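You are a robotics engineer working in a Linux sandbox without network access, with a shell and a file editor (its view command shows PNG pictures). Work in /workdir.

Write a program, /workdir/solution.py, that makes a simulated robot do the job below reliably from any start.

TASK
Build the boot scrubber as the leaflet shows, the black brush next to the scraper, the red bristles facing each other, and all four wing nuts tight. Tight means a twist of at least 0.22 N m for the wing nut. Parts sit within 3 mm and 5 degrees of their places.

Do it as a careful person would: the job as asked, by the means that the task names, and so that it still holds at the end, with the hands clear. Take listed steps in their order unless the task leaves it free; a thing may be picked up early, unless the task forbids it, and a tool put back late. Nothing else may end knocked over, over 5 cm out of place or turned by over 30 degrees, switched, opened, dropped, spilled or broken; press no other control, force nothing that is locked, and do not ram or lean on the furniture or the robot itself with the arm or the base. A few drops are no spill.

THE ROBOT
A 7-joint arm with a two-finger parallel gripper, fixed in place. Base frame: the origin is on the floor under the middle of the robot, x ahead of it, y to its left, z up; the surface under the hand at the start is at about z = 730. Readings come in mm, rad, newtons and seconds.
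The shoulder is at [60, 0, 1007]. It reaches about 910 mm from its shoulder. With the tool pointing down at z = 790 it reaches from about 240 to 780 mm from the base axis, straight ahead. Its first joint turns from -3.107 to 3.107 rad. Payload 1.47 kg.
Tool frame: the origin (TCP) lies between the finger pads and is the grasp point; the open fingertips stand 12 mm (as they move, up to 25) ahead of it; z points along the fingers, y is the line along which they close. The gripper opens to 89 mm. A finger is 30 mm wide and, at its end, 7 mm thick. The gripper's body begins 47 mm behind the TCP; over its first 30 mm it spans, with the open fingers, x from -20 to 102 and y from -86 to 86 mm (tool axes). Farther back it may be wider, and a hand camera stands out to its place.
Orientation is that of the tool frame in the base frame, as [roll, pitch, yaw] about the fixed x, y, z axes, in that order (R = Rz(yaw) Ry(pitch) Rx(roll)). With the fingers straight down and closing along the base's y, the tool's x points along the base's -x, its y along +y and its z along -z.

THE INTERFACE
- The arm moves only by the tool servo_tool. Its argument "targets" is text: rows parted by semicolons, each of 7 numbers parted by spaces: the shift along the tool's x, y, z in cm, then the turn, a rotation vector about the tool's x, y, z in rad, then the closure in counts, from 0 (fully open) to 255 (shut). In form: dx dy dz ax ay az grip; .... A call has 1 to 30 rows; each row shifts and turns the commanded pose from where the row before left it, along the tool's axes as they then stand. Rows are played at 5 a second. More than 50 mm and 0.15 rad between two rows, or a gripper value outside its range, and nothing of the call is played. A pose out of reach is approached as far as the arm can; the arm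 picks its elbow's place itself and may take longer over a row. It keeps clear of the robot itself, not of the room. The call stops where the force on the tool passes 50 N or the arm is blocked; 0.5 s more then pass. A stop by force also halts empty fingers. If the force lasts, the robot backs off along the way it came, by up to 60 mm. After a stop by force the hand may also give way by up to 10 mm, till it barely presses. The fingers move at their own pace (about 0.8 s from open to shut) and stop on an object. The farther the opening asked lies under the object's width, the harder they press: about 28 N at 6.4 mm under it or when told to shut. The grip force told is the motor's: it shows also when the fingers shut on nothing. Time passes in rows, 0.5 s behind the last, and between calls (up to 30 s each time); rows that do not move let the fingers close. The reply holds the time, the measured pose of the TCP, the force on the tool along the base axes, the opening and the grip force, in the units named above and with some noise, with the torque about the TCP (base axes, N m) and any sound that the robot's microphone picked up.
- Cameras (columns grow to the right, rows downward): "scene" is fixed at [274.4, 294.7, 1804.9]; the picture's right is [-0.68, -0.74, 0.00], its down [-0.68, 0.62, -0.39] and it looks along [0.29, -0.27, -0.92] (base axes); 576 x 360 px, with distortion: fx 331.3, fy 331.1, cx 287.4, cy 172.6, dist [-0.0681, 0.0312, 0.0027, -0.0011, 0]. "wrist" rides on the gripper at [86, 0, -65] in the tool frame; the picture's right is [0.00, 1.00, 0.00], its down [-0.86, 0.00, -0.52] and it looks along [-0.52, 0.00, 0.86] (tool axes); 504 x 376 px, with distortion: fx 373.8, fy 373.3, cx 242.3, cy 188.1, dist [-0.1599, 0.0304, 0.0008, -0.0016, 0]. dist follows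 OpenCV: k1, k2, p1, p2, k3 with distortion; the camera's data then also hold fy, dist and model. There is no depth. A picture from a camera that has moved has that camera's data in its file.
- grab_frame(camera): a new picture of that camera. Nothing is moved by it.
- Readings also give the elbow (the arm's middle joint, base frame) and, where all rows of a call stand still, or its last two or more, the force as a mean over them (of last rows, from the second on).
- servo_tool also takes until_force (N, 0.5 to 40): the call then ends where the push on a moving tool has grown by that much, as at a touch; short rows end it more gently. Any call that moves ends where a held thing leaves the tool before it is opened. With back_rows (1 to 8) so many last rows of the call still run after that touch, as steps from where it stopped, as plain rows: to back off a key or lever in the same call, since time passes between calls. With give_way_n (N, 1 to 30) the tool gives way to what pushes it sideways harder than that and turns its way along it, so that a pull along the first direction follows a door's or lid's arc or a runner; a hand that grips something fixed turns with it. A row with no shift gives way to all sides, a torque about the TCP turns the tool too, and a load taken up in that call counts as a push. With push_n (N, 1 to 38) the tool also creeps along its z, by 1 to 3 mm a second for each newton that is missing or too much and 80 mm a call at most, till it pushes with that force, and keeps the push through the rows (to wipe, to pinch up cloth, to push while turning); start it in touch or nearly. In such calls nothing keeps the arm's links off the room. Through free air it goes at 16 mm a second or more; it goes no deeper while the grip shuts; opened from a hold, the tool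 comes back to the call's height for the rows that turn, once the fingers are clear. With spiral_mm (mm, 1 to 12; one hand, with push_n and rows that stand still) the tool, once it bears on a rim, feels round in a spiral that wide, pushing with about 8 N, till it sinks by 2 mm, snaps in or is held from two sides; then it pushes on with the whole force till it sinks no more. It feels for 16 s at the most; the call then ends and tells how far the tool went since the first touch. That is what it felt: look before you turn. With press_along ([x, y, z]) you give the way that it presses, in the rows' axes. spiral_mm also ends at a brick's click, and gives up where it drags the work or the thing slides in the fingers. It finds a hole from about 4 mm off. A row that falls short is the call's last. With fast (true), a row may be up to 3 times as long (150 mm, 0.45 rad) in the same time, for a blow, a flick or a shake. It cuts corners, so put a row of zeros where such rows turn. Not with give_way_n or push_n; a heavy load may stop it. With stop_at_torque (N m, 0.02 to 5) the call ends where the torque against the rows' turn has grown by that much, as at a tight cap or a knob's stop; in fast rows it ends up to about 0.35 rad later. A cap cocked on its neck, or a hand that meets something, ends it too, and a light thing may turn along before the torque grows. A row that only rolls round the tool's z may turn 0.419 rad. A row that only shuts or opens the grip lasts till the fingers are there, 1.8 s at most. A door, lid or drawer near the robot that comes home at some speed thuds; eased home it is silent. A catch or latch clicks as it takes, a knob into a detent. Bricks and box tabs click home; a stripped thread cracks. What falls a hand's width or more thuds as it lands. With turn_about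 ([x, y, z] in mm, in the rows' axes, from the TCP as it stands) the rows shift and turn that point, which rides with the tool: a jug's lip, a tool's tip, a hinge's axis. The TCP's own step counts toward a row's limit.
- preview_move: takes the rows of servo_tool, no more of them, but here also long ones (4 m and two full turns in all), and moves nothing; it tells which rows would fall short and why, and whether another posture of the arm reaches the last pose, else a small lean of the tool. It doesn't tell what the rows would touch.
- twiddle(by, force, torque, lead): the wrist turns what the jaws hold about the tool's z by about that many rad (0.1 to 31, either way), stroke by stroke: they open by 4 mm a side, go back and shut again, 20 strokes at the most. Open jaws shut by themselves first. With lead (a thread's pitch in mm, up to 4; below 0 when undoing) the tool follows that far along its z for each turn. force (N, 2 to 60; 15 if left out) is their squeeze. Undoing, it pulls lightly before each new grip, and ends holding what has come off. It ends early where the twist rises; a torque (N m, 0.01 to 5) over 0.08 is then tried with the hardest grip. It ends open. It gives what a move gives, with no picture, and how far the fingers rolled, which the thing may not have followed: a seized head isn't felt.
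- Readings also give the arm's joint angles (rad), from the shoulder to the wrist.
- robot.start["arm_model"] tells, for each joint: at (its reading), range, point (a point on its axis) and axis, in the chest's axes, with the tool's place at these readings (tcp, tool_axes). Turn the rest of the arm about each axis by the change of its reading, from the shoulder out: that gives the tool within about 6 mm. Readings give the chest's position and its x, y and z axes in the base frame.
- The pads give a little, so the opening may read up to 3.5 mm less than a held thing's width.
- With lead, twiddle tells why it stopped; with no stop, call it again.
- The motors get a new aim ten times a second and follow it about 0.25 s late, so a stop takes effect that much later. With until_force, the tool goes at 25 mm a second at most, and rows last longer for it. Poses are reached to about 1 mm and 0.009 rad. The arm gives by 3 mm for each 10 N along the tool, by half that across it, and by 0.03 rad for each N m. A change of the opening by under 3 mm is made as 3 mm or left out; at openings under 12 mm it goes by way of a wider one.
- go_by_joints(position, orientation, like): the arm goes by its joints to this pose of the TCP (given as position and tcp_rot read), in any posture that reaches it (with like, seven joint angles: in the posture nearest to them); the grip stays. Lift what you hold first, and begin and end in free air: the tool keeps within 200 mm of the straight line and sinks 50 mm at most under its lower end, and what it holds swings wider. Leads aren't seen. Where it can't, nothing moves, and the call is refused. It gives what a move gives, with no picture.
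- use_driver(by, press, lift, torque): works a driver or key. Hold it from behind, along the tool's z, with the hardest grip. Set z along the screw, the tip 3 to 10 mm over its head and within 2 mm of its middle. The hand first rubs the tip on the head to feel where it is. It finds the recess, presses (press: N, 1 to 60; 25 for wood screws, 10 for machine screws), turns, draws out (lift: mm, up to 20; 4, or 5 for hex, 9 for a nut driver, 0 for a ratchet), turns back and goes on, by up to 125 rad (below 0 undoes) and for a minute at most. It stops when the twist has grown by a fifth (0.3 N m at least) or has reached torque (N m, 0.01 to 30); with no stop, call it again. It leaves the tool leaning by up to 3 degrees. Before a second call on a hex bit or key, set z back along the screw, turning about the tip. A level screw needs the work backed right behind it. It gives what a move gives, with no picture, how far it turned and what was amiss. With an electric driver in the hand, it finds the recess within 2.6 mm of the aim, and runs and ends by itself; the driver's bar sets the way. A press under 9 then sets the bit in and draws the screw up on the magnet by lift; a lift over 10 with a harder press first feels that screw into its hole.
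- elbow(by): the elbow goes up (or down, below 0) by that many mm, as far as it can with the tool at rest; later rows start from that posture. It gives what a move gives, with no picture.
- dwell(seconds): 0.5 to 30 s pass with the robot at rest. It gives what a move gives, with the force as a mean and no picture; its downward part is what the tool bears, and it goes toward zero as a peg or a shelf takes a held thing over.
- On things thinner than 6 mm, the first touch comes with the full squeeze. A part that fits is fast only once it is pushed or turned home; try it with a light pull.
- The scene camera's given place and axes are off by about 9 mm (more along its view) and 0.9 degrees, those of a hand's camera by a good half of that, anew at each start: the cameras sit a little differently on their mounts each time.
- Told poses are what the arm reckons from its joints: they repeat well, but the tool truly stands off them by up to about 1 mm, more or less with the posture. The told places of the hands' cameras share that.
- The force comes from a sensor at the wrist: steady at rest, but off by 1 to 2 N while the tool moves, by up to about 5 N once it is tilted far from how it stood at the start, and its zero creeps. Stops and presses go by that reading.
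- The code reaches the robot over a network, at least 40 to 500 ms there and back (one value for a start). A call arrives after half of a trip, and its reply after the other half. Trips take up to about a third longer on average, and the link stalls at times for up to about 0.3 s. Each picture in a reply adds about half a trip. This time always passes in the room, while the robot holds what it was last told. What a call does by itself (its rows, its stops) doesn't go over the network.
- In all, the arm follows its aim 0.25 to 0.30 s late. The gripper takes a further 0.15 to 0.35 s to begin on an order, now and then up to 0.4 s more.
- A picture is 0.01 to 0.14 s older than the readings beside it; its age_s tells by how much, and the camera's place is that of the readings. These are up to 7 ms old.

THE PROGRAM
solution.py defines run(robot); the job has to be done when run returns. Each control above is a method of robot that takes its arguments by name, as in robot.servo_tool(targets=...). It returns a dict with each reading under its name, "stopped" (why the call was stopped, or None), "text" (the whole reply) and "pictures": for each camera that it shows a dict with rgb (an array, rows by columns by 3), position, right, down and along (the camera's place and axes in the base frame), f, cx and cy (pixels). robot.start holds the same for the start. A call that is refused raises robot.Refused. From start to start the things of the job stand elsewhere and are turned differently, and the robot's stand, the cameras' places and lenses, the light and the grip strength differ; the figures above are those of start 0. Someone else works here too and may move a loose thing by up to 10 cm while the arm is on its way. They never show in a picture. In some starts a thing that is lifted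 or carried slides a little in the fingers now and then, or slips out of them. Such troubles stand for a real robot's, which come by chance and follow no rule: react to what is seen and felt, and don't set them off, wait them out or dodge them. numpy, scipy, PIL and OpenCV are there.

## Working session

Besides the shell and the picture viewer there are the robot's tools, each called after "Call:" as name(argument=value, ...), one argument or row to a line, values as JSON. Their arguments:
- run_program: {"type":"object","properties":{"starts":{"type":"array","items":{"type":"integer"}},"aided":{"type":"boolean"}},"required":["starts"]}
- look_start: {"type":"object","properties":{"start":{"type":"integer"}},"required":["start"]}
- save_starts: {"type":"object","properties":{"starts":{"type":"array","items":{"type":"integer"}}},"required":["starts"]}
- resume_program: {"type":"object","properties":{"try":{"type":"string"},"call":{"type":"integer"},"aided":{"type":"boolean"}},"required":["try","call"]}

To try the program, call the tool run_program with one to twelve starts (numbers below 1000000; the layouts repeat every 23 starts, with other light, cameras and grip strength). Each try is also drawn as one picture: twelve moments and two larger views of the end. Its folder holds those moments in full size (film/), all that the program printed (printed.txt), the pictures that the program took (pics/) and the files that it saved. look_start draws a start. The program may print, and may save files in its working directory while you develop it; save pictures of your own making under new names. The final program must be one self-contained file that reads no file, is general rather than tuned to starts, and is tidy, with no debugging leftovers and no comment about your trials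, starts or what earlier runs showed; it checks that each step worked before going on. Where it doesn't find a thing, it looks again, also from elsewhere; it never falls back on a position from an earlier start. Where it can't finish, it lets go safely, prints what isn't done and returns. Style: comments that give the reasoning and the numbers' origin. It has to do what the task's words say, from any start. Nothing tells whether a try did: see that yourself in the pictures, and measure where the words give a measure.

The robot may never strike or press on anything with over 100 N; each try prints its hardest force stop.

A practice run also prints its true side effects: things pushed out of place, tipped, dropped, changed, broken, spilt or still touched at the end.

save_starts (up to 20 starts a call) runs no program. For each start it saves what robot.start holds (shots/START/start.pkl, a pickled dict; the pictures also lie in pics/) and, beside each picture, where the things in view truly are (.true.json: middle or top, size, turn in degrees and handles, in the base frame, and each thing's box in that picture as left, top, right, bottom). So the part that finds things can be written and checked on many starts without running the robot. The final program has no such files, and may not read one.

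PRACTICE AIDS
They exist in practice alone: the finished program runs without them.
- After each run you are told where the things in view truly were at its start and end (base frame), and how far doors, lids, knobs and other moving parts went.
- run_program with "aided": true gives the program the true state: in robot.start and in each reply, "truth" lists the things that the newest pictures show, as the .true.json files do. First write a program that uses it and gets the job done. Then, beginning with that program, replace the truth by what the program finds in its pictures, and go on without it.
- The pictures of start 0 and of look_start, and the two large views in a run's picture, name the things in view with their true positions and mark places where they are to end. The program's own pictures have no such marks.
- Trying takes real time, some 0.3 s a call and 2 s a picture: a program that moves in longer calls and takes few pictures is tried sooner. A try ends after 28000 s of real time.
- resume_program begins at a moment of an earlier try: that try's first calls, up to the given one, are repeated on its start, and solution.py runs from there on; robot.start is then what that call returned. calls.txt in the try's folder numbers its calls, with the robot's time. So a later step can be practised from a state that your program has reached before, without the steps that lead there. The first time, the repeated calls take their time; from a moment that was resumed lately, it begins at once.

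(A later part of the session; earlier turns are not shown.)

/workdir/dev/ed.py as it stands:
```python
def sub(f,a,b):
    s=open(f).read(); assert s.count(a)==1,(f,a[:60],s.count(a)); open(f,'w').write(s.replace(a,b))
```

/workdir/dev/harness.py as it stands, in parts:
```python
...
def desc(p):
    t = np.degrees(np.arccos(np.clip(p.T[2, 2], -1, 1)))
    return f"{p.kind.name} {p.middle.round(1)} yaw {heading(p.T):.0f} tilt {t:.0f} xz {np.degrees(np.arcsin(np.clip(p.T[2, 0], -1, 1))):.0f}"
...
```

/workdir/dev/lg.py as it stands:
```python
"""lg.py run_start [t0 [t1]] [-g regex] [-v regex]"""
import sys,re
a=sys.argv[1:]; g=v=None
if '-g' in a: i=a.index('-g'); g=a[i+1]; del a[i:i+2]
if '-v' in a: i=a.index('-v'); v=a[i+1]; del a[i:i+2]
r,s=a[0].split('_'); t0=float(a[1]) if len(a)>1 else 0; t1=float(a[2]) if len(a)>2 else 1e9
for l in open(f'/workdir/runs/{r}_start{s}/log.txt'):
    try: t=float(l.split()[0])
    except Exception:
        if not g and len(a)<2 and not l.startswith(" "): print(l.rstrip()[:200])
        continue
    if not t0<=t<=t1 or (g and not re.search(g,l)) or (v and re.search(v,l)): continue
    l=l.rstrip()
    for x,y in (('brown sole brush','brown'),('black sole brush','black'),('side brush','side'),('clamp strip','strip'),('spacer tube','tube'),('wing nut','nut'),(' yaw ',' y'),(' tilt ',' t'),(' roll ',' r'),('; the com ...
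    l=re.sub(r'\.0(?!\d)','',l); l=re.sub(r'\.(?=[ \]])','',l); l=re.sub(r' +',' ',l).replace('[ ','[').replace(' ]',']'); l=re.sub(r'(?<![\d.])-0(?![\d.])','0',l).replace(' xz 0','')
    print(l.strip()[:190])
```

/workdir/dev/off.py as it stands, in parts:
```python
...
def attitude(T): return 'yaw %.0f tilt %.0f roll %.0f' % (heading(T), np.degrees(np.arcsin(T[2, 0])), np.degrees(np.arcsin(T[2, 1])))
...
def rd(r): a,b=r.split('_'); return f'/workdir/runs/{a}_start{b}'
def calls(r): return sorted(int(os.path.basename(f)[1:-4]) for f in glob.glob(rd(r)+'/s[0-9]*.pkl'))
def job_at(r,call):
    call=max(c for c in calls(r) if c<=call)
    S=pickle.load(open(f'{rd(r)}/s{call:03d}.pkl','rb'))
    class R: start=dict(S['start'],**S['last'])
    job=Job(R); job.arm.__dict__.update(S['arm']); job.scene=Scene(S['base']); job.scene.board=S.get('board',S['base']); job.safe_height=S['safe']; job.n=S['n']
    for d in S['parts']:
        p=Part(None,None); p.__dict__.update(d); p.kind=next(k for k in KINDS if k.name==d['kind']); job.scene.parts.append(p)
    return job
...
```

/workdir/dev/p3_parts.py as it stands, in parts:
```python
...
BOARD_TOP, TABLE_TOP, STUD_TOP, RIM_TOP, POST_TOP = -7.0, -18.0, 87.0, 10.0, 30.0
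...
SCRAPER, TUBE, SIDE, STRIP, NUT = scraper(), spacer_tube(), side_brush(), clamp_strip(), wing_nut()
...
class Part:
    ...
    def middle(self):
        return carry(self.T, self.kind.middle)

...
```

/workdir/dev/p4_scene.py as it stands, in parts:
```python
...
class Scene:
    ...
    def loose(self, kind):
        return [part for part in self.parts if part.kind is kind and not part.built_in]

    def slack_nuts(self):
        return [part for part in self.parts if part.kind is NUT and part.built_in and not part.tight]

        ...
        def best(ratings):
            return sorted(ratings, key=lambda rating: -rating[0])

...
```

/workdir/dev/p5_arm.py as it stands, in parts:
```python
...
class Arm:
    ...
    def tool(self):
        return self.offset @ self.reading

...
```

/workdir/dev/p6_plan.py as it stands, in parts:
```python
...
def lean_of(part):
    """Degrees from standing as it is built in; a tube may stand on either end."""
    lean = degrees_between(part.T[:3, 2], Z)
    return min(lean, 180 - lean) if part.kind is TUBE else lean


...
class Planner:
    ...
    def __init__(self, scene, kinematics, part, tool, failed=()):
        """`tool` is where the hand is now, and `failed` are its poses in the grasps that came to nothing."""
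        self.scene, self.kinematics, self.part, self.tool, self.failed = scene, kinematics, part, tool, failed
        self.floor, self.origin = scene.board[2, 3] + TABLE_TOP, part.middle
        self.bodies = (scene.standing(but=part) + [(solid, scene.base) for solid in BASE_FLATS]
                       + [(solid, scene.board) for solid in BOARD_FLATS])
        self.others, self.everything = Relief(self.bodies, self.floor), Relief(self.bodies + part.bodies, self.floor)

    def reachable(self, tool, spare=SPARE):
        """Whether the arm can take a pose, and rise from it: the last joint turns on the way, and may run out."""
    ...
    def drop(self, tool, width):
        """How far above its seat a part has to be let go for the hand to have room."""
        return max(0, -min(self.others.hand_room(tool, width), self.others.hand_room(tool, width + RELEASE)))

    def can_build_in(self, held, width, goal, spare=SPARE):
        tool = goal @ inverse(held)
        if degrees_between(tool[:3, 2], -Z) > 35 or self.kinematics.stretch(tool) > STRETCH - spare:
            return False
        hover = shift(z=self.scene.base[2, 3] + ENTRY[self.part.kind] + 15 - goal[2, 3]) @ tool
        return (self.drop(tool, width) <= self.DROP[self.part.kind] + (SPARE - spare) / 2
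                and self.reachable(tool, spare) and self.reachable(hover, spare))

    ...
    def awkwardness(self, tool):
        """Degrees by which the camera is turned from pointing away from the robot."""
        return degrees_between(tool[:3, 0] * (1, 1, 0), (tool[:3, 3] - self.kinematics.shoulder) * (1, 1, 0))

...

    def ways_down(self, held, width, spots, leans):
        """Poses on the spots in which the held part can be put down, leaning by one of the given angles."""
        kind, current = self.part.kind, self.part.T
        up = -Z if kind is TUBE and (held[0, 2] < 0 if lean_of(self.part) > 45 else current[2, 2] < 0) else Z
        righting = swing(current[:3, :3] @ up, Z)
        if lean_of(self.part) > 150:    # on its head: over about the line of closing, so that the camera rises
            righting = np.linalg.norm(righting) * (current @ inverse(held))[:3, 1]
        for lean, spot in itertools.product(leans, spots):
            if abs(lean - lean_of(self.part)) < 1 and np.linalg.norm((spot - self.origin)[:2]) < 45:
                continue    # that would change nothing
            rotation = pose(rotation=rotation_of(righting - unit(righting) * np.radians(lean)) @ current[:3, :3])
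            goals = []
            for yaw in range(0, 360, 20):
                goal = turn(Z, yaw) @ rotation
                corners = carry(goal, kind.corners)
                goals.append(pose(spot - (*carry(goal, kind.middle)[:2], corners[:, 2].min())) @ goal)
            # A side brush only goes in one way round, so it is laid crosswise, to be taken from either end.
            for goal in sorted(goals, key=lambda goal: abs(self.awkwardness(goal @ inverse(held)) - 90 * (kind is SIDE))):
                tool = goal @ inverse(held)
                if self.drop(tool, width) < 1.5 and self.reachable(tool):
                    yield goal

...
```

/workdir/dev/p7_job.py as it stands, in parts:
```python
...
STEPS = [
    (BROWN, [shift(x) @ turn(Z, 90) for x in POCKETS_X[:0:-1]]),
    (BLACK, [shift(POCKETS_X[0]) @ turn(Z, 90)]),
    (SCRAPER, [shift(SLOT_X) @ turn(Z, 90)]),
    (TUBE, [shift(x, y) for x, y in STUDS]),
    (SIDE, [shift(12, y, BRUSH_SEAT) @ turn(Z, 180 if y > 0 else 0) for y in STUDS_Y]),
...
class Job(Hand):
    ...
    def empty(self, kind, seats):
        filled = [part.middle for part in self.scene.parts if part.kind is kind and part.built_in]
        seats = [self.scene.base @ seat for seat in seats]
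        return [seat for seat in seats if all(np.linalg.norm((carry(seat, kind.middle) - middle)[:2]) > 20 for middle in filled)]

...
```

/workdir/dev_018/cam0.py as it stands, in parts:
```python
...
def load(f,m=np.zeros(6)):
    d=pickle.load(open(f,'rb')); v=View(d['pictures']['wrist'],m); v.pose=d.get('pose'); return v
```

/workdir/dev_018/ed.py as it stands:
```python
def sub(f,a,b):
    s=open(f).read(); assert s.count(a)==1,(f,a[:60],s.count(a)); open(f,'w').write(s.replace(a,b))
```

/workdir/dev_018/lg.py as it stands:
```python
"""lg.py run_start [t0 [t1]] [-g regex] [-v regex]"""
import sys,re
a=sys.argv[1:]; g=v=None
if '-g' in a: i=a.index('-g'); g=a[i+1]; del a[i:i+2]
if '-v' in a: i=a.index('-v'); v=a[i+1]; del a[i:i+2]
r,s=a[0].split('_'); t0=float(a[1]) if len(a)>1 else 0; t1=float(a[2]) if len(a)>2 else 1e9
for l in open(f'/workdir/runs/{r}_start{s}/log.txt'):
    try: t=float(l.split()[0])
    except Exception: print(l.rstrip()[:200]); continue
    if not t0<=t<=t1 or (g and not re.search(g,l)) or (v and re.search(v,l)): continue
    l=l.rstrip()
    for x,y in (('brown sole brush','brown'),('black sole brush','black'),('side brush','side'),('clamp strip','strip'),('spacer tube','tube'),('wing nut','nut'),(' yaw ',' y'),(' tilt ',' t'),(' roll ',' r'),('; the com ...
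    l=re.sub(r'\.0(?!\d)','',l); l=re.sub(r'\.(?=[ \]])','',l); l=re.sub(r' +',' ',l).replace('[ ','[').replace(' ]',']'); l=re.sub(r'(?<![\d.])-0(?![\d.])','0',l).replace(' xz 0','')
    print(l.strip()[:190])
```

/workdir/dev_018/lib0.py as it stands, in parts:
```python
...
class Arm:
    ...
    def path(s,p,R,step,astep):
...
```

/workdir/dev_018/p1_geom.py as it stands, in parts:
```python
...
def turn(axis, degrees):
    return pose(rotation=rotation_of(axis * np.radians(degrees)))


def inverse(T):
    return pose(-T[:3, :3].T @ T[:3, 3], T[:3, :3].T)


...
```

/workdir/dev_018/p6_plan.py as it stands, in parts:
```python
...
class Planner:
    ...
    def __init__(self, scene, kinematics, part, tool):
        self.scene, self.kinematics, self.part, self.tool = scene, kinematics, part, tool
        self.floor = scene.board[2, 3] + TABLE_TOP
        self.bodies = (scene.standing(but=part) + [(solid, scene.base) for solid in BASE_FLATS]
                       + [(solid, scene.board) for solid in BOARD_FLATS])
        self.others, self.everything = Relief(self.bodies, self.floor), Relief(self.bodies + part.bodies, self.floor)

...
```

```bash
cd /workdir/dev; cat > t2.py <<'EOF'
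from ed import sub
sub('p6_plan.py','(spot - self.origin)','(spot - self.part.middle)')
sub('p6_plan.py','''        self.floor, self.origin = scene.board[2, 3] + TABLE_TOP, part.middle
''','''        self.floor = scene.board[2, 3] + TABLE_TOP
''')
EOF
python3 t2.py; cat > t7.py <<'EOF'
"""offline plan regression: t7.py RUN..."""
from off import *
from multiprocessing import Pool
def one(a):
    run,call=a
    job=job_at(run,call); sc=job.scene
    if sc.slack_nuts(): return ''
    for kind,seats in STEPS:
        seats=job.empty(kind,seats)
        if seats: break
    else: return ''
    if not sc.loose(kind): return ''
    part = min(sc.loose(kind), key=lambda p: (p.tries, lean_of(p) > 35, np.linalg.norm(p.middle[:2])))
    t=time.time()
    plan=Planner(sc,job.kinematics,part,job.arm.target).plan(seats)
    s='None' if plan is None else 'shove' if isinstance(plan,Shove) else ('final' if plan.final else 'stage %s lean %.0f %s'%(plan.goal[:3,3].round(),lean_of(Part(kind,plan.goal)),attitude(plan.goal @ inverse(part.T) @ plan.grasp.tool)))+' cost %.0f'%plan.grasp.cost
    if s.startswith('final') and plan.grasp.cost<25 and time.time()-t<3: return ''
    return f'{run} {call} {desc(part)[:52]} -> {s} {time.time()-t:.1f}s'
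if __name__=='__main__':
    L=[(r,c) for r in sys.argv[1:] for c in calls(r)]
    with Pool(os.cpu_count()) as p:
        for s in p.map(one,L,1):
            if s: print(s)
EOF
nproc; OMP_NUM_THREADS=1 timeout 550 python3 t7.py 019_51 019_65 019_57 019_60 | awk 'NR<90' | cut -c1-170
```

```text
2
019_51 33 brown sole brush [ 711.3 -365.4  759.6] yaw 88 tilt  -> None 14.2s
019_51 68 black sole brush [ 789.9 -338.1  761.2] yaw 61 tilt  -> stage [ 374. -239.  731.] lean 0 yaw -39 tilt -0 roll -26 cost 152 0.7s
019_51 179 spacer tube [453.4 106.  740.9] yaw 49 tilt 90 xz -2 -> stage [449.  81. 731.] lean 0 yaw 79 tilt 70 roll -0 cost 2 0.2s
019_51 195 spacer tube [449.5  81.2 740.2] yaw 109 tilt 90 xz 1 -> stage [449.  61. 731.] lean 0 yaw -61 tilt 70 roll -0 cost 2 0.2s
019_51 210 spacer tube [448.8  61.4 740.2] yaw 109 tilt 90 xz - -> stage [449.  41. 731.] lean 0 yaw 79 tilt 70 roll -0 cost 2 0.2s
019_51 225 spacer tube [449.6  41.3 740.4] yaw 109 tilt 90 xz 5 -> stage [449.  21. 731.] lean 0 yaw 79 tilt 70 roll 0 cost 2 0.2s
019_51 240 spacer tube [449.4  21.1 740.5] yaw 130 tilt 90 xz 2 -> stage [449.  21. 731.] lean 0 yaw 80 tilt 70 roll -0 cost 2 0.2s
019_51 255 spacer tube [449.   20.9 740.3] yaw 130 tilt 90 xz - -> stage [449.  21. 731.] lean 0 yaw 80 tilt 70 roll 0 cost 2 0.2s
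019_51 270 spacer tube [449.5  21.2 740.1] yaw 130 tilt 90 xz - -> stage [449.  21. 731.] lean 0 yaw 80 tilt 70 roll -0 cost 2 0.2s
019_51 285 spacer tube [449.4  21.1 739.9] yaw 130 tilt 90 xz - -> stage [449.  21. 731.] lean 0 yaw 80 tilt 70 roll 0 cost 2 0.2s
019_51 300 spacer tube [449.2  21.  740.2] yaw 131 tilt 90 xz - -> stage [449.  21. 731.] lean 0 yaw 81 tilt 70 roll 0 cost 2 0.2s
019_51 315 spacer tube [449.3  21.9 740.2] yaw 131 tilt 90 xz 2 -> stage [449.  21. 731.] lean 0 yaw 81 tilt 70 roll 0 cost 2 0.2s
019_51 330 spacer tube [449.6  21.1 740. ] yaw 131 tilt 90 xz - -> stage [449.  21. 731.] lean 0 yaw 81 tilt 70 roll 0 cost 2 0.2s
019_51 345 spacer tube [448.8  21.7 740.2] yaw 131 tilt 90 xz - -> stage [449.  21. 731.] lean 0 yaw 81 tilt 70 roll 0 cost 2 0.2s
019_51 360 spacer tube [449.   21.1 740.3] yaw 131 tilt 90 xz - -> stage [449.  21. 731.] lean 0 yaw 81 tilt 70 roll 0 cost 2 0.2s
019_51 375 spacer tube [449.7  21.3 740.2] yaw 131 tilt 90 xz - -> stage [449.  21. 731.] lean 0 yaw 81 tilt 70 roll -0 cost 2 0.2s
019_51 390 spacer tube [448.9  20.8 740.2] yaw 132 tilt 90 xz - -> stage [449.  21. 731.] lean 0 yaw 82 tilt 70 roll 0 cost 2 0.2s
019_51 405 spacer tube [448.8  21.2 740.3] yaw 132 tilt 90 xz - -> stage [449.  21. 731.] lean 0 yaw -78 tilt 70 roll 0 cost 2 0.2s
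019_51 420 spacer tube [449.2  21.4 740.2] yaw 132 tilt 90 xz - -> stage [449.  21. 731.] lean 0 yaw -78 tilt 70 roll 0 cost 2 0.2s
019_51 435 spacer tube [449.   21.3 740.2] yaw 132 tilt 90 xz - -> stage [449.  21. 731.] lean 0 yaw -78 tilt 70 roll 0 cost 2 0.2s
019_51 450 spacer tube [449.1  21.4 740.1] yaw 132 tilt 90 xz - -> stage [449.  21. 731.] lean 0 yaw -78 tilt 70 roll -0 cost 2 0.2s
019_51 465 spacer tube [449.5  21.1 740.2] yaw 132 tilt 90 xz - -> stage [449.  21. 731.] lean 0 yaw -78 tilt 70 roll -0 cost 2 0.2s
019_51 480 spacer tube [449.1  21.  740. ] yaw 132 tilt 90 xz - -> stage [449.  21. 731.] lean 0 yaw -78 tilt 70 roll -0 cost 2 0.2s
019_51 495 spacer tube [449.   21.1 740. ] yaw 133 tilt 90 xz - -> stage [449.  21. 731.] lean 0 yaw -77 tilt 70 roll 0 cost 2 0.2s
019_51 510 spacer tube [448.9  21.7 740.3] yaw 133 tilt 90 xz - -> stage [449.  21. 731.] lean 0 yaw -77 tilt 70 roll -0 cost 2 0.2s
019_51 525 spacer tube [449.2  20.9 739.9] yaw 133 tilt 90 xz - -> stage [432. -73. 741.] lean 90 yaw -17 tilt -0 roll 0 cost 100 0.5s
019_51 540 spacer tube [449.1  21.6 740.2] yaw 134 tilt 90 xz - -> stage [449.  21. 731.] lean 0 yaw -76 tilt 70 roll -0 cost 2 0.2s
019_51 555 spacer tube [449.5  21.5 740.3] yaw 134 tilt 90 xz 0 -> stage [449.  21. 731.] lean 0 yaw -76 tilt 70 roll 0 cost 2 0.2s
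019_51 570 spacer tube [448.9  21.6 740.5] yaw 134 tilt 90 xz - -> stage [449.  21. 731.] lean 0 yaw -76 tilt 70 roll 0 cost 2 0.2s
019_51 585 spacer tube [449.3  21.1 739.9] yaw 134 tilt 90 xz - -> stage [451. -61. 741.] lean 90 yaw -6 tilt -0 roll -0 cost 100 0.5s
019_51 600 spacer tube [449.5  21.1 740. ] yaw 135 tilt 90 xz - -> stage [449.  21. 731.] lean 0 yaw -75 tilt 70 roll 0 cost 2 0.2s
019_65 51 black sole brush [ 777.9 -357.8  760.9] yaw 90 tilt  -> stage [ 388. -198.  731.] lean 0 yaw -33 tilt 9 roll -20 cost 150 0.7s
019_65 126 spacer tube [465.5 159.6 740.6] yaw 99 tilt 90 xz 2  -> stage [447. 102. 731.] lean 0 yaw -51 tilt 70 roll 0 cost 2 0.2s
019_65 160 spacer tube [447.7 102.5 740.2] yaw -81 tilt 90 xz 2 -> stage [447.  62. 767.] lean 0 yaw -71 tilt 70 roll 0 cost 2 0.2s
019_65 175 spacer tube [447.3  62.2 739.8] yaw 99 tilt 90 xz -1 -> stage [447.  42. 731.] lean 0 yaw -71 tilt 70 roll -0 cost 2 0.2s
019_65 190 spacer tube [448.   42.2 739.9] yaw 119 tilt 90 xz - -> stage [447.  22. 731.] lean 0 yaw -71 tilt 70 roll -0 cost 2 0.2s
019_65 205 spacer tube [447.9  22.3 740. ] yaw 119 tilt 90 xz 2 -> stage [447.  22. 731.] lean 0 yaw -71 tilt 70 roll 0 cost 2 0.2s
019_65 220 spacer tube [447.3  22.7 739.8] yaw 119 tilt 90 xz - -> stage [447.  22. 731.] lean 0 yaw -71 tilt 70 roll -0 cost 2 0.2s
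019_65 235 spacer tube [447.6  22.2 740. ] yaw 119 tilt 90 xz 6 -> stage [447.  22. 731.] lean 0 yaw -71 tilt 70 roll 0 cost 2 0.2s
019_65 250 spacer tube [447.5  21.5 739.9] yaw 119 tilt 90 xz 3 -> stage [447.  22. 731.] lean 0 yaw -71 tilt 70 roll 0 cost 2 0.2s
019_65 265 spacer tube [447.4  22.  739.9] yaw 119 tilt 90 xz - -> stage [447.  22. 731.] lean 0 yaw -71 tilt 70 roll -0 cost 2 0.2s
019_65 280 spacer tube [447.7  22.5 739.8] yaw 119 tilt 90 xz - -> stage [447.  22. 731.] lean 0 yaw -71 tilt 70 roll 0 cost 2 0.2s
019_65 295 spacer tube [447.5  23.  739.7] yaw 119 tilt 90 xz - -> stage [447.  22. 731.] lean 0 yaw -71 tilt 70 roll -0 cost 2 0.2s
019_65 310 spacer tube [447.4  23.1 739.7] yaw 119 tilt 90 xz 7 -> stage [447.  22. 731.] lean 0 yaw -71 tilt 70 roll -0 cost 2 0.2s
019_65 325 spacer tube [448.   22.  740.1] yaw 119 tilt 90 xz 3 -> stage [447.  22. 731.] lean 0 yaw -71 tilt 70 roll 0 cost 2 0.2s
019_65 340 spacer tube [447.8  22.  739.9] yaw 119 tilt 90 xz 5 -> stage [447.  22. 731.] lean 0 yaw -71 tilt 70 roll -0 cost 2 0.2s
019_65 355 spacer tube [447.3  21.5 740. ] yaw 119 tilt 90 xz 6 -> stage [447.  22. 731.] lean 0 yaw -71 tilt 70 roll -0 cost 2 0.2s
019_65 370 spacer tube [447.6  22.  739.8] yaw 119 tilt 90 xz 6 -> stage [447.  22. 731.] lean 0 yaw -71 tilt 70 roll 0 cost 2 0.2s
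019_65 385 spacer tube [447.4  22.6 739.8] yaw 119 tilt 90 xz 5 -> stage [447.  22. 731.] lean 0 yaw -71 tilt 70 roll -0 cost 2 0.2s
019_65 400 spacer tube [447.   21.6 739.8] yaw 119 tilt 90 xz 5 -> stage [447.  22. 731.] lean 0 yaw -71 tilt 70 roll 0 cost 2 0.2s
019_65 415 spacer tube [447.8  22.  739. ] yaw 120 tilt 90 xz 7 -> stage [430. -75. 741.] lean 90 yaw -10 tilt 0 roll -0 cost 100 0.5s
019_65 430 spacer tube [447.2  22.6 740.3] yaw 120 tilt 90 xz - -> stage [447.  22. 731.] lean 0 yaw -70 tilt 70 roll -0 cost 2 0.2s
019_65 445 spacer tube [447.6  22.3 739.9] yaw 119 tilt 90 xz 2 -> stage [447.  22. 731.] lean 0 yaw -71 tilt 70 roll 0 cost 2 0.2s
019_65 460 spacer tube [447.3  22.1 740.3] yaw 120 tilt 90 xz - -> stage [447.  22. 731.] lean 0 yaw -70 tilt 70 roll -0 cost 2 0.2s
019_65 475 spacer tube [446.8  22.1 740.1] yaw 120 tilt 90 xz 7 -> stage [447.  22. 731.] lean 0 yaw -70 tilt 70 roll -0 cost 2 0.2s
019_65 490 spacer tube [447.   22.5 739.8] yaw 120 tilt 90 xz 4 -> stage [447.  22. 731.] lean 0 yaw -70 tilt 70 roll -0 cost 2 0.2s
019_65 505 spacer tube [447.9  22.3 739.7] yaw 120 tilt 90 xz 4 -> stage [447.  22. 731.] lean 0 yaw -70 tilt 70 roll 0 cost 2 0.2s
019_65 520 spacer tube [447.8  22.3 740. ] yaw 120 tilt 90 xz 5 -> stage [447.  22. 731.] lean 0 yaw -70 tilt 70 roll 0 cost 2 0.2s
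019_65 535 spacer tube [447.5  22.4 739.9] yaw 121 tilt 90 xz 1 -> stage [447.  22. 731.] lean 0 yaw -69 tilt 70 roll -0 cost 2 0.2s
019_65 550 spacer tube [447.4  22.4 740.2] yaw 121 tilt 90 xz 4 -> stage [447.  22. 731.] lean 0 yaw -69 tilt 70 roll 0 cost 2 0.2s
019_65 565 spacer tube [447.4  22.3 739.9] yaw 121 tilt 90 xz 3 -> stage [447.  22. 731.] lean 0 yaw -69 tilt 70 roll 0 cost 2 0.2s
019_65 580 spacer tube [447.2  22.2 740. ] yaw 121 tilt 90 xz 6 -> stage [447.  22. 731.] lean 0 yaw -69 tilt 70 roll -0 cost 2 0.2s
019_57 51 black sole brush [ 777.  -308.8  760.6] yaw 90 tilt  -> stage [387. -69. 730.] lean 0 yaw 28 tilt 10 roll -14 cost 138 0.7s
019_57 153 spacer tube [482.6 408.2 740.3] yaw 3 tilt 90 xz -1  -> stage [446. 291. 730.] lean 0 yaw -27 tilt 70 roll -0 cost 2 0.2s
019_57 220 clamp strip [696.5 163.4 752.2] yaw 0 tilt 0 xz -0 v -> final cost 32 0.7s
019_57 237 clamp strip [ 696.6 -180.6  752.4] yaw 0 tilt 0 xz 0 -> final cost 32 0.7s
019_57 260 wing nut [ 432.6 -174.2  739.5] yaw 79 tilt 83 xz -3 -> stage [ 430. -131.  732.] lean 15 yaw 49 tilt 68 roll -0 cost 30 0.3s
019_57 324 wing nut [ 498.  -136.7  749.3] yaw 142 tilt 90 xz 1 -> stage [446. -91. 732.] lean 15 yaw 72 tilt 75 roll 0 cost 30 0.3s
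019_57 337 wing nut [ 455.7 -264.2  743.4] yaw -69 tilt 51 xz 4 -> stage [ 454. -193.  737.] lean 51 yaw -31 tilt 0 roll 0 cost 100 0.4s
019_57 404 wing nut [ 480.3 -144.8  738.1] yaw -14 tilt 95 xz 1 -> stage [ 452. -100.  739.] lean 95 yaw -17 tilt 0 roll -0 cost 153 0.3s
019_57 420 wing nut [ 446.7 -109.1  738.7] yaw -34 tilt 87 xz 2 -> stage [446. -71. 732.] lean 15 yaw 79 tilt 72 roll 1 cost 30 0.5s
019_57 436 wing nut [446.7 -69.3 737.6] yaw -91 tilt 89 xz 18 v -> stage [457.  -9. 738.] lean 89 yaw -1 tilt 0 roll -0 cost 30 3.4s
019_57 452 wing nut [447.  -49.2 737.5] yaw -91 tilt 89 xz 18 v -> stage [457.  11. 738.] lean 89 yaw -1 tilt 0 roll -0 cost 30 2.7s
019_57 468 wing nut [447.1 -28.8 737.6] yaw -91 tilt 89 xz 18 v -> stage [456.  75. 738.] lean 89 yaw 19 tilt -0 roll -0 cost 30 2.5s
019_57 484 wing nut [447.4 -28.4 737.4] yaw -92 tilt 89 xz 17 v -> stage [456.  74. 738.] lean 89 yaw 18 tilt 0 roll 0 cost 30 2.5s
019_57 500 wing nut [447.1 -28.8 737.6] yaw -92 tilt 89 xz 18 v -> stage [456.  74. 738.] lean 89 yaw 18 tilt 0 roll 0 cost 30 2.5s
019_57 516 wing nut [446.6 -28.3 737.4] yaw -93 tilt 89 xz 17 v -> stage [456.  74. 738.] lean 89 yaw 17 tilt 0 roll 0 cost 30 2.5s
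019_57 532 wing nut [446.8 -28.9 737.6] yaw -92 tilt 89 xz 18 v -> stage [456.  74. 738.] lean 89 yaw 18 tilt -0 roll -0 cost 30 2.5s
019_57 548 wing nut [447.1 -28.7 737.9] yaw -93 tilt 89 xz 18 v -> stage [456.  74. 738.] lean 89 yaw 17 tilt 0 roll -0 cost 30 2.5s
019_57 564 wing nut [446.5 -29.2 737.8] yaw -92 tilt 89 xz 18 v -> stage [456.  74. 738.] lean 89 yaw 18 tilt -0 roll -0 cost 30 2.5s
019_57 580 wing nut [446.9 -29.5 738.2] yaw -92 tilt 88 xz 18 v -> stage [456.  74. 738.] lean 88 yaw 18 tilt -0 roll 0 cost 30 2.5s
019_57 591 wing nut [ 428.9 -366.8  738.7] yaw 128 tilt 87 xz - -> stage [ 445. -250.  732.] lean 15 yaw 38 tilt 72 roll -0 cost 30 0.3s
019_57 625 wing nut [428.4 -42.4 736.9] yaw -70 tilt 119 xz -1  -> stage [456.  11. 742.] lean 119 yaw 0 tilt 0 roll 0 cost 30 2.5s
019_57 641 wing nut [447.  -28.6 736.6] yaw 90 tilt 118 xz -0 v -> stage [455.  74. 742.] lean 118 yaw 20 tilt 0 roll -0 cost 30 2.5s
019_57 656 wing nut [446.7 -28.5 757. ] yaw 90 tilt 118 xz -0 v -> stage [455.  74. 742.] lean 118 yaw 20 tilt 0 roll 0 cost 30 2.6s
019_57 673 wing nut [446.8  -8.8 736.8] yaw -96 tilt 119 xz 0 v -> stage [425.  93. 742.] lean 119 yaw 14 tilt 0 roll 0 cost 30 2.5s
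019_57 689 wing nut [446.6  -8.6 736.4] yaw -96 tilt 118 xz 0 v -> stage [425.  93. 742.] lean 118 yaw 14 tilt -0 roll 0 cost 30 2.5s
019_57 705 wing nut [446.3  -8.7 736.9] yaw 84 tilt 118 xz -0 v -> stage [425.  93. 742.] lean 118 yaw 14 tilt -0 roll 0 cost 30 2.4s
019_57 721 wing nut [446.7  -8.9 736.6] yaw 84 tilt 118 xz -1 v -> stage [425.  93. 742.] lean 118 yaw 14 tilt 0 roll -0 cost 30 2.3s
```

```bash
cd /workdir/dev; cat > t2.py <<'EOF'
from ed import sub
sub('p6_plan.py','''            # A side brush only goes in one way round, so it is laid crosswise, to be taken from either end.
            for goal in sorted(goals, key=lambda goal: abs(self.awkwardness(goal @ inverse(held)) - 90 * (kind is SIDE))):
''','''            for goal in sorted(goals, key=lambda goal: self.unhandiness(goal, held, lean)):
''')
sub('p6_plan.py','''    def ways_down(self, held, width, spots, leans):''','''    def unhandiness(self, goal, held, lean):
        """Degrees by which a way of putting the part down is off the one that suits the next grasp best."""
        if self.part.kind.small and lean > 45:    # the camera has to be on the side of its top for standing it up
            return self.awkwardness(goal @ turn(Y, -90))
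        # A side brush only goes in one way round, so it is laid crosswise, to be taken from either end.
        return abs(self.awkwardness(goal @ inverse(held)) - 90 * (self.part.kind is SIDE))

    def ways_down(self, held, width, spots, leans):''')
sub('p6_plan.py','''                tool = goal @ inverse(held)
                if self.drop(tool, width) < 1.5 and self.reachable(tool):''','''                tool = goal @ inverse(held)
                if tool[2, 0] < -0.7:    # the camera would be under the fingers
                    return
                if self.drop(tool, width) < 1.5 and self.reachable(tool):''')
EOF
python3 t2.py; python3 lg.py 019_51 20 110 | cut -c1-200 | grep -v found; python3 -c "
from off import *
print(turn(Y,-90)[:3,0])"
```

```text
22.4 fetch brown [634.5 -359.1 761.3] y90 t0 call 16
41.3 seen 9 brown [634.2 -359 760.9] y90 t0 [0.96 0.96] | [634 -359 760] y-90 t0
45.5 seen 10 brown [634.3 -359.9 760.8] y90 t0 [0.85 0.74] | [634 -359 760] y-90 t0
45.5 plan final y90 t0 r0 w 40 58 cost 0 -> [686.1 -58.8 748.9] y-90 t0 r0
50.5 grip 40.1 off [-0.2 -0.3 0.4] f [0 0.1 0.2]
56.8 in hand 11 [0.8 0.1 -0.1] [76 0.9] w 40.1 brown [686.3 -59.6 880.5] y-90 t0 | [685 -59 880] y90 t0
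62.1 lowered [0.2 -0.1 4.8] drop 4.24 f [0.3 -0.1 -0.2]
68.1 pressed 0 1.11 f [-0.1 0.3 0.6]
68.1 fetch brown [711.3 -365.4 759.6] y88 t29 xz -3 call 33
73 seen 12 brown [706.2 -358.6 760.9] y90 t0 [0.96 0.96] | [706 -359 760] y-90 t0
77.8 seen 13 brown [706.4 -358.5 760.8] y90 t0 [0.9 0.82] | [706 -359 760] y-90 t0
81.7 seen 14 brown [706.7 -359.6 760.8] y90 t0 [0.84 0.85] | [706 -359 760] y-90 t0
81.7 plan final y-90 t10 r0 w 40 58 cost 24.4 -> [748.1 -58.8 748.9] y-90 t10 r0
86.8 grip 40.1 off [0.4 -0.4 -0.3] f [0.2 0.1 -0.3]
88.4 TROUBLE a move was stopped (row 5: the held thing left the tool)
92.4 fetch brown [705.1 -338.9 760.9] y88 t0 call 50
94.4 seen 16 brown [705.2 -339.4 760.9] y88 t0 [0.96 0.96] | [705 -339 760] y-91 t0
99.7 seen 17 brown [705.2 -338.5 760.9] y88 t0 [0.88 0.82] | [705 -339 760] y-91 t0
99.7 plan final y-92 t10 r0 w 40 58 cost 10 -> [748.1 -58.8 748.9] y-90 t10 r0
104.9 grip 40.1 off [-0.6 0 -0.9] f [-0.1 0.1 -0.3]
107.7 in hand 18 [-0.5 7.6 0] [68 0.87] w 40.1 brown [748 -59.1 873.3] y90 t0 | [747 -59 880] y-90 t0
[0. 0. 1.]
```

```bash
cd /workdir/dev; python3 lg.py 019_51 107 120 | cut -c1-200; cat see.py | head -30; python3 see.py -s 1.4 -c 2 019_51:11,18
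```

```text
107.7 in hand 18 [-0.5 7.6 0] [68 0.87] w 40.1 brown [748 -59.1 873.3] y90 t0 | [747 -59 880] y-90 t0
113.5 lowered [0 0.5 1.4] drop 0 f [0 0 -0.8]
119.9 pressed 0 1.24 f [-0.2 0.3 0.5]
119.9 fetch black [789.9 -338.1 761.2] y61 t0 call 68
"""see.py [-s scale] run:n,n ..."""
from dv import *
import sys
a=sys.argv[1:]; sc=1; nc=3; raw=False
while a[0].startswith('-'):
    if a[0]=='-s': sc=float(a[1]); a=a[2:]
    elif a[0]=='-c': nc=int(a[1]); a=a[2:]
    elif a[0]=='-r': raw=True; a=a[1:]
ims=[]
for x in a:
    run,ns=x.split(':')
    run=glob.glob(f'/workdir/runs/{run.split("_")[0]}_start{run.split("_")[1]}')[0].split('/')[-1]
    for n in ns.split(','):
        v=lv(run,int(n)); ims.append(lab(draw(v,[] if raw else v.parts,sc),x.split(':')[0]+':'+n))
sheet(ims,min(nc,len(ims)))
```

View /workdir/pics/t.png

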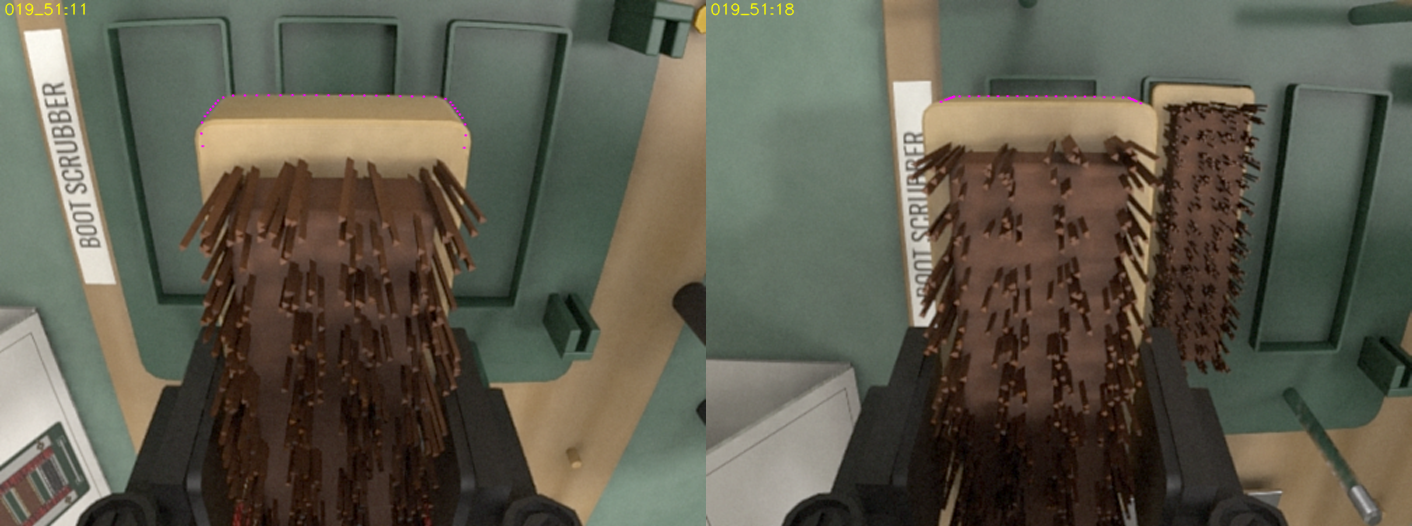

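```bash
cd /workdir/dev; python3 lg.py 019_63 90 200 | cut -c1-200 | grep -v found | head -48; echo; python3 lg.py 019_64 95 135 | cut -c1-200 | grep -v found
```

```text
93.4 lowered [0.2 0.1 3.8] drop 3.29 f [0.4 0.7 -0.7]
100 pressed 0 0.79 f [-0.2 0.2 0.3]
100 fetch black [787.4 -342 761.5] y120 t0 call 52
105.8 seen 15 black [787.1 -341.7 761.6] y120 t0 [0.99 0.99] | [786 -341 760] y-60 t0
111.2 seen 16 black [788 -342.8 761.6] y121 t0 [0.99 0.98] | [786 -341 760] y-60 t0
111.2 plan final y-59 t20 r0 w 40 58 cost 34.4 -> [624.6 -59.5 749.3] y-90 t20 r0
116.6 grip 39.9 off [0.5 -0.5 -0.5] f [0 0.1 -0.4]
120.2 in hand 17 [0 0 0] [0] w 39.9 black [624 -59.2 880.5] y90 t0 | [622 -57 880] y-90 t0
124.6 touch at -1.17 f [0.9 0.4 -0.5] t [-4 5 -2]
126.4 firmer -1.47 f [-0.1 -0.6 -0.7] stopped
144.2 spiral to [-1.8 -1.3 3.5] way 10.02 None
145.6 astray [-5.9 -0.3 -5.8] [0.3 0.1 -1.1] 4 {} False
146.5 in hand 18 [0 0 0] [0] w 40.2 black [624.1 -59.8 880.3] y90 t0 | [622 -58 879] y-90 t1
151.3 touch at -1.21 f [0.4 0.2 0.2] t [-1 4 -1]
153.1 firmer -1.41 f [-0.1 0.3 0.5] stopped
170.3 spiral to [-0.2 -1.1 3.5] way 10.02 None
171.7 astray [-0.5 2.4 -5.9] [0.8 0.2 -1.7] 4 {} False
172.5 in hand 19 [0 0 0] [0] w 39.9 black [624.7 -59.5 881.7] y90 t0 | [623 -58 880] y-90 t3
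176.6 touch at 2.15 f [0.3 0 0.7] t [-18 5 -5]
179.4 firmer -1.45 f [0.6 -0.1 0.3] stopped
196.6 spiral to [-1.7 -1.5 3.7] way 10.02 None
198 astray [3 -4 -4.1] [0.8 -0.1 -1.6] 4 {} False
198.9 in hand 20 [0 0 0] [0] w 40.2 black [624.5 -59.4 881] y90 t0 | [622 -58 880] y-91 t2

97.3 grip 40 off [0.6 0.4 -0.6] f [-0.1 -0.4 0]
101.5 in hand 14 [2.2 0.7 8.5] [60 0 0.71] w 40 brown [746.1 -60.4 880.4] y90 t8 xz -8 | [748 -61 880] y-90 t0
109.1 touch at -2.31 f [0.1 0 0.6] t [-6 2 1]
111.3 firmer -2.51 f [-0.5 -0.6 1] stopped
120.6 spiral to [-0.2 1.5 1.6] way 10.01 row 2: it sank and bears again or is held from two sides
120.6 lowered [-0.2 1.5 1.6] drop 2.02 f [0 -0.4 0.5] stopped
128 pressed 0 0.95 f [-0.4 -0.3 0.7]
```

```bash
cd /workdir/dev; python3 lg.py 019_67 700 850 -v 'stroke|twist' | cut -c1-200 | grep -v found | head -60
```

```text
704.6 grip 3.6 off [0.3 0.1 -0.7] f [1.1 -1.4 1.9]
709 in hand 62 [0 -0.1 -0.1] [20 0.91] w 3.6 nut [618.6 83 871.5] y15 t0 | [618 82 871] y-165 t0
715.1 touch at -0.49 f [0.4 -1.2 0] t [13 14 0]
717.2 firmer -0.59 f [-1 -1.4 -0.1] stopped
735 spiral to [-3.8 -0.7 -0.7] way 6.91 None
736.3 astray [-7.1 -4.6 -22.9] [4.4 -5.6 -20.3] 2 {} False
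738.2 in hand 63 [0.7 0.1 0.1] [20 0.66] w 3.6 nut [617.7 84.1 868.7] y15 t0 | [617 83 868] y-165 t3
744.1 touch at 0.16 f [0.5 -1 -0.1] t [15 9 0]
746.3 firmer 0.16 f [0 -1 0.5] stopped
754 spiral to [0.8 -6.4 -6.8] way 6.91 row 2: it sank and bears again or is held from two sides
756.2 in hand 64 [0 0.1 0.1] [24 0.7] w 3.6 nut [618.6 85.2 871.7] y15 t0 | [617 84 871] y-165 t2
761.2 touch at 0.26 f [0.7 -0.9 0.2] t [15 10 0]
763.2 firmer 0.26 f [0.5 -1 0.4] stopped
770.1 spiral to [0.4 -5.9 -6.8] way 6.91 row 2: it sank and bears again or is held from two sides
772.4 in hand 65 [-0.1 0 0.1] [24 0.78] w 3.6 nut [618.7 85 872.2] y15 t0 | [617 84 872] y-165 t2
777.9 touch at 0.28 f [0.6 -0.8 0.2] t [14 10 0]
779.9 firmer 0.28 f [0.2 -0.9 0.2] stopped
787.2 spiral to [3.4 -4.3 -7] way 6.91 row 2: it sank and bears again or is held from two sides
789.5 in hand 66 [0 0 0.1] [24 0.77] w 3.6 nut [618.2 84.9 871.9] y15 t0 | [617 84 872] y-165 t2
794.8 touch at 0 f [0.5 -1 0] t [14 7 0]
796.7 firmer 0 f [0.5 -0.9 0] stopped
804.5 spiral to [-2.9 4.8 -0.1] way 6.91 row 2: it sank and bears again or is held from two sides
804.5 TROUBLE it would not go in
808.6 in hand 67 [0 0.1 0] [24 1] w 3.6 nut [449 73.4 871.8] y15 t0 | [448 72 872] y-165 t1
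814.9 put down dz 0.1 True
828.4 base checked 0.73 [-6 5.4 0 0 0 0.9]
828.4 fetch nut [424.3 -360.4 738.2] y-177 t91 xz 1 call 400
832 seen 71 nut [424.3 -360.1 738.7] y-176 t88 xz 3 [0.93 0.93] | [424 -361 738] y-176 t90
840.2 seen 72 nut [424.4 -360.1 738] y-176 t89 [0.96 0.99] | [424 -361 738] y-176 t90
840.2 plan stage y94 t0 r0 w 39.6 51.6 cost 30 -> [446.9 -248.8 732.5] y54 t74 r0
845.3 grip 38.9 off [0 0.1 -0.3] f [0.7 -0.7 -0.5]
850 in hand 73 [0 -0.3 -0.4] [132 0.93] w 38.9 nut [447.8 -246.2 954.1] y144 t16 | [447 -247 953] y144 t16
```

```bash
cd /workdir/dev; cat > t8.py <<'EOF'
"""base truth per view"""
from off import *
r=sys.argv[1]; last=None
for f in sorted(glob.glob(rd(r)+'/v*.pkl')):
    T=pickle.load(open(f,'rb'))['truth'] or []
    for t in T:
        if 'base' in t['name']:
            k=(tuple(t['centre']),t['yaw'],t['tilt'])
            if k!=last: print(os.path.basename(f),t['name'],k)
            last=k
EOF
python3 t8.py 019_67; awk '$2>700 && $2<757' /workdir/runs/019_start67/trace.txt | cut -c1-260; python3 lg.py 019_67 0 30 | grep base; python3 lg.py 019_67 600 704 -v 'stroke' | cut -c1-180 | tail -22;  python3 see.py -s 1.4 -c 2 019_67:62,63
```

```text
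344 703.0 servo_tool 5 {'until_force': 6} [446.7, -193.0, 764.6] f [0.9, -0.7, -0.4] t [0.11, 0.13, 0.0] w 18.0 0.1 q [-0.44, 0.26, -0.02, 2.39, 0.01, 0.49, -0.38]  []
345 704.6 servo_tool 1 {} [447.3, -193.2, 765.3] f [1.1, -1.4, 1.9] t [0.15, 0.08, -0.01] w 3.6 26.0 q [-0.44, 0.26, -0.02, 2.39, 0.01, 0.49, -0.38]  []
346 706.5 servo_tool 5 {} [446.8, -192.8, 896.6] f [0.8, -0.9, -0.7] t [0.15, 0.11, 0.0] w 3.6 25.7 q [-0.43, -0.03, -0.03, 2.29, -0.0, 0.88, -0.37]  []
347 709.0 go_by_joints  {} [617.9, 81.7, 896.3] f [0.6, -0.6, -0.4] t [0.09, 0.07, -0.01] w 3.6 25.3 q [0.13, 0.38, 0.01, 1.76, -0.0, 1.01, -0.11]  []
349 711.4 servo_tool 1 {} [617.7, 83.3, 885.4] f [0.6, -1.1, -0.6] t [0.16, 0.07, -0.01] w 3.6 24.8 q [0.13, 0.39, 0.01, 1.77, -0.0, 0.98, -0.11]  []
350 712.8 servo_tool 3 {'until_force': 5} [618.1, 84.0, 873.4] f [0.7, -1.0, -0.4] t [0.17, 0.1, -0.01] w 3.6 25.6 q [0.13, 0.41, 0.02, 1.78, -0.0, 0.95, -0.11]  []
351 715.1 servo_tool 10 {'until_force': 3} [618.3, 83.7, 870.0] f [0.4, -1.2, 0.0] t [0.13, 0.14, 0.0] w 3.6 26.0 q [0.13, 0.41, 0.01, 1.78, -0.0, 0.94, -0.11] stopped in row 7: the force on the tool changed by as much as was aske []
352 717.2 servo_tool 9 {'until_force': 7} [618.2, 83.4, 869.9] f [-1.0, -1.4, -0.1] t [0.21, 0.05, 0.0] w 3.6 26.0 q [0.13, 0.41, 0.02, 1.79, -0.0, 0.94, -0.11] stopped in row 7: the force on the tool changed by as much as was aske []
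353 735.0 servo_tool 2 {'push_n': 8, 'spiral_mm': 4, 'press_along': [-0.003, 0.0036, 1.0]} [613.8, 83.0, 862.9] f [5.5, -1.6, 7.5] t [0.14, -0.08, 0.01] w 3.6 25.8 q [0.13, 0.39, 0.02, 1.84, -0.0, 0.88, -0.11]  ['the tool went since the first touch: [-3.7, -0.
354 736.3 servo_tool 2 {} [606.7, 78.4, 873.7] f [4.4, -5.6, -20.3] t [0.13, -0.06, -0.03] w 4.0 25.8 q [0.13, 0.38, 0.02, 1.82, -0.01, 0.96, -0.11]  []
355 738.2 go_by_joints  {} [616.2, 82.8, 893.8] f [0.7, -0.8, -0.4] t [0.13, 0.1, -0.01] w 3.6 25.4 q [0.13, 0.37, 0.02, 1.77, -0.0, 1.0, -0.11]  []
357 740.8 servo_tool 1 {} [615.7, 83.7, 885.4] f [0.5, -0.7, -0.8] t [0.12, 0.06, -0.01] w 3.6 25.8 q [0.13, 0.38, 0.02, 1.78, -0.01, 0.98, -0.11]  []
358 742.2 servo_tool 3 {'until_force': 5} [616.3, 83.7, 873.3] f [0.7, -0.8, -0.6] t [0.13, 0.09, -0.01] w 3.6 25.4 q [0.13, 0.4, 0.02, 1.79, -0.01, 0.95, -0.11]  []
359 744.1 servo_tool 10 {'until_force': 3} [616.5, 83.8, 870.8] f [0.5, -1.0, -0.1] t [0.15, 0.09, 0.0] w 3.6 26.0 q [0.13, 0.4, 0.02, 1.79, -0.01, 0.94, -0.11] stopped in row 5: the force on the tool changed by as much as was aske []
360 746.3 servo_tool 10 {'until_force': 7} [616.5, 83.9, 870.8] f [0.0, -1.0, 0.5] t [0.14, 0.1, 0.0] w 3.6 25.4 q [0.13, 0.4, 0.02, 1.79, -0.01, 0.95, -0.11] stopped in row 7: the force on the tool changed by as much as was aske []
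361 754.0 servo_tool 2 {'push_n': 8, 'spiral_mm': 4, 'press_along': [0.0, 0.0016, 1.0]} [616.6, 77.1, 856.9] f [0.9, -1.4, 0.2] t [0.13, 0.11, -0.01] w 3.6 25.5 q [0.12, 0.42, 0.02, 1.81, -0.01, 0.91, -0.12] stopped in row 2: it sank and bears again, or is hel
362 755.2 servo_tool 2 {} [616.5, 77.6, 897.2] f [0.5, -1.3, -0.9] t [0.2, 0.07, -0.01] w 3.6 25.7 q [0.12, 0.37, 0.02, 1.77, -0.01, 1.0, -0.12]  []
363 756.2 go_by_joints  {} [617.0, 83.9, 896.8] f [0.6, -0.8, -0.4] t [0.12, 0.08, -0.01] w 3.6 25.8 q [0.13, 0.38, 0.02, 1.76, -0.01, 1.01, -0.1]  []
15.8 base [674.1 -7.3 748.4] -0.15 0.93 mount [-1.2 -3.8 3.6 0 0.3 -0.1]
639.8 pinch 0 0.25 -0.05 w 3.6 25.3
641.2 twist 0.35 0.14 w 3.6 25.6 f [0.3 -0.4 -0.3]
642.6 twist 0.47 0.17 w 3.6 25.9 f [3.1 -1.7 -2.4]
644 twist 0.57 0.36 w 4 25.7 f [-1.3 0.6 1.4]
645.5 twist 0.63 0.34 w 4 25.5 f [2.2 -1.5 -0.2]
647 twist 0.69 0.51 w 4 26.3 f [0.3 1.7 0.8]
647 tight z 0
648.6 fetch nut [438.1 -265.1 738.6] y76 t89 call 317
652.2 seen 56 nut [437.7 -265.6 738] y76 t103 [0.97 0.97] | [437 -266 738] y76 t90
657.7 seen 57 nut [437.9 -265.5 737.9] y75 t91 xz 1 [0.97 0.98] | [437 -266 738] y76 t90
657.7 plan stage y-15 t0 r0 w 39.6 51.6 cost 30 -> [448.3 -190.2 733.2] y85 t71 r0
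663.5 grip 38.9 off [0.3 0 0] f [0.8 -0.7 -0.4]
669.8 in hand 58 [-0.4 -0.2 -0.2] [128 1] w 38.9 nut [448.9 -187.1 953.5] y176 t20 | [447 -188 954] y175 t19
676.8 put down dz -0.48 True
680.1 fetch nut [448.9 -187.4 740.8] y176 t0 call 333
685.9 seen 59 nut [448.4 -191.6 743.8] y176 t166 xz 11 [0.79 0.79] | [447 -193 740] y175 t0
692 seen 60 nut [448 -191.8 740.4] y-5 t0 [0.93 0.99] | [447 -193 740] y175 t0
699.9 seen 61 nut [448 -191.9 740.6] y-5 t0 [0.97 0.94] | [447 -193 740] y175 t0
699.9 plan final y-5 t0 r0 w 3 18 cost 0 -> [618.3 84.8 828.5] y15 t0 r0
```

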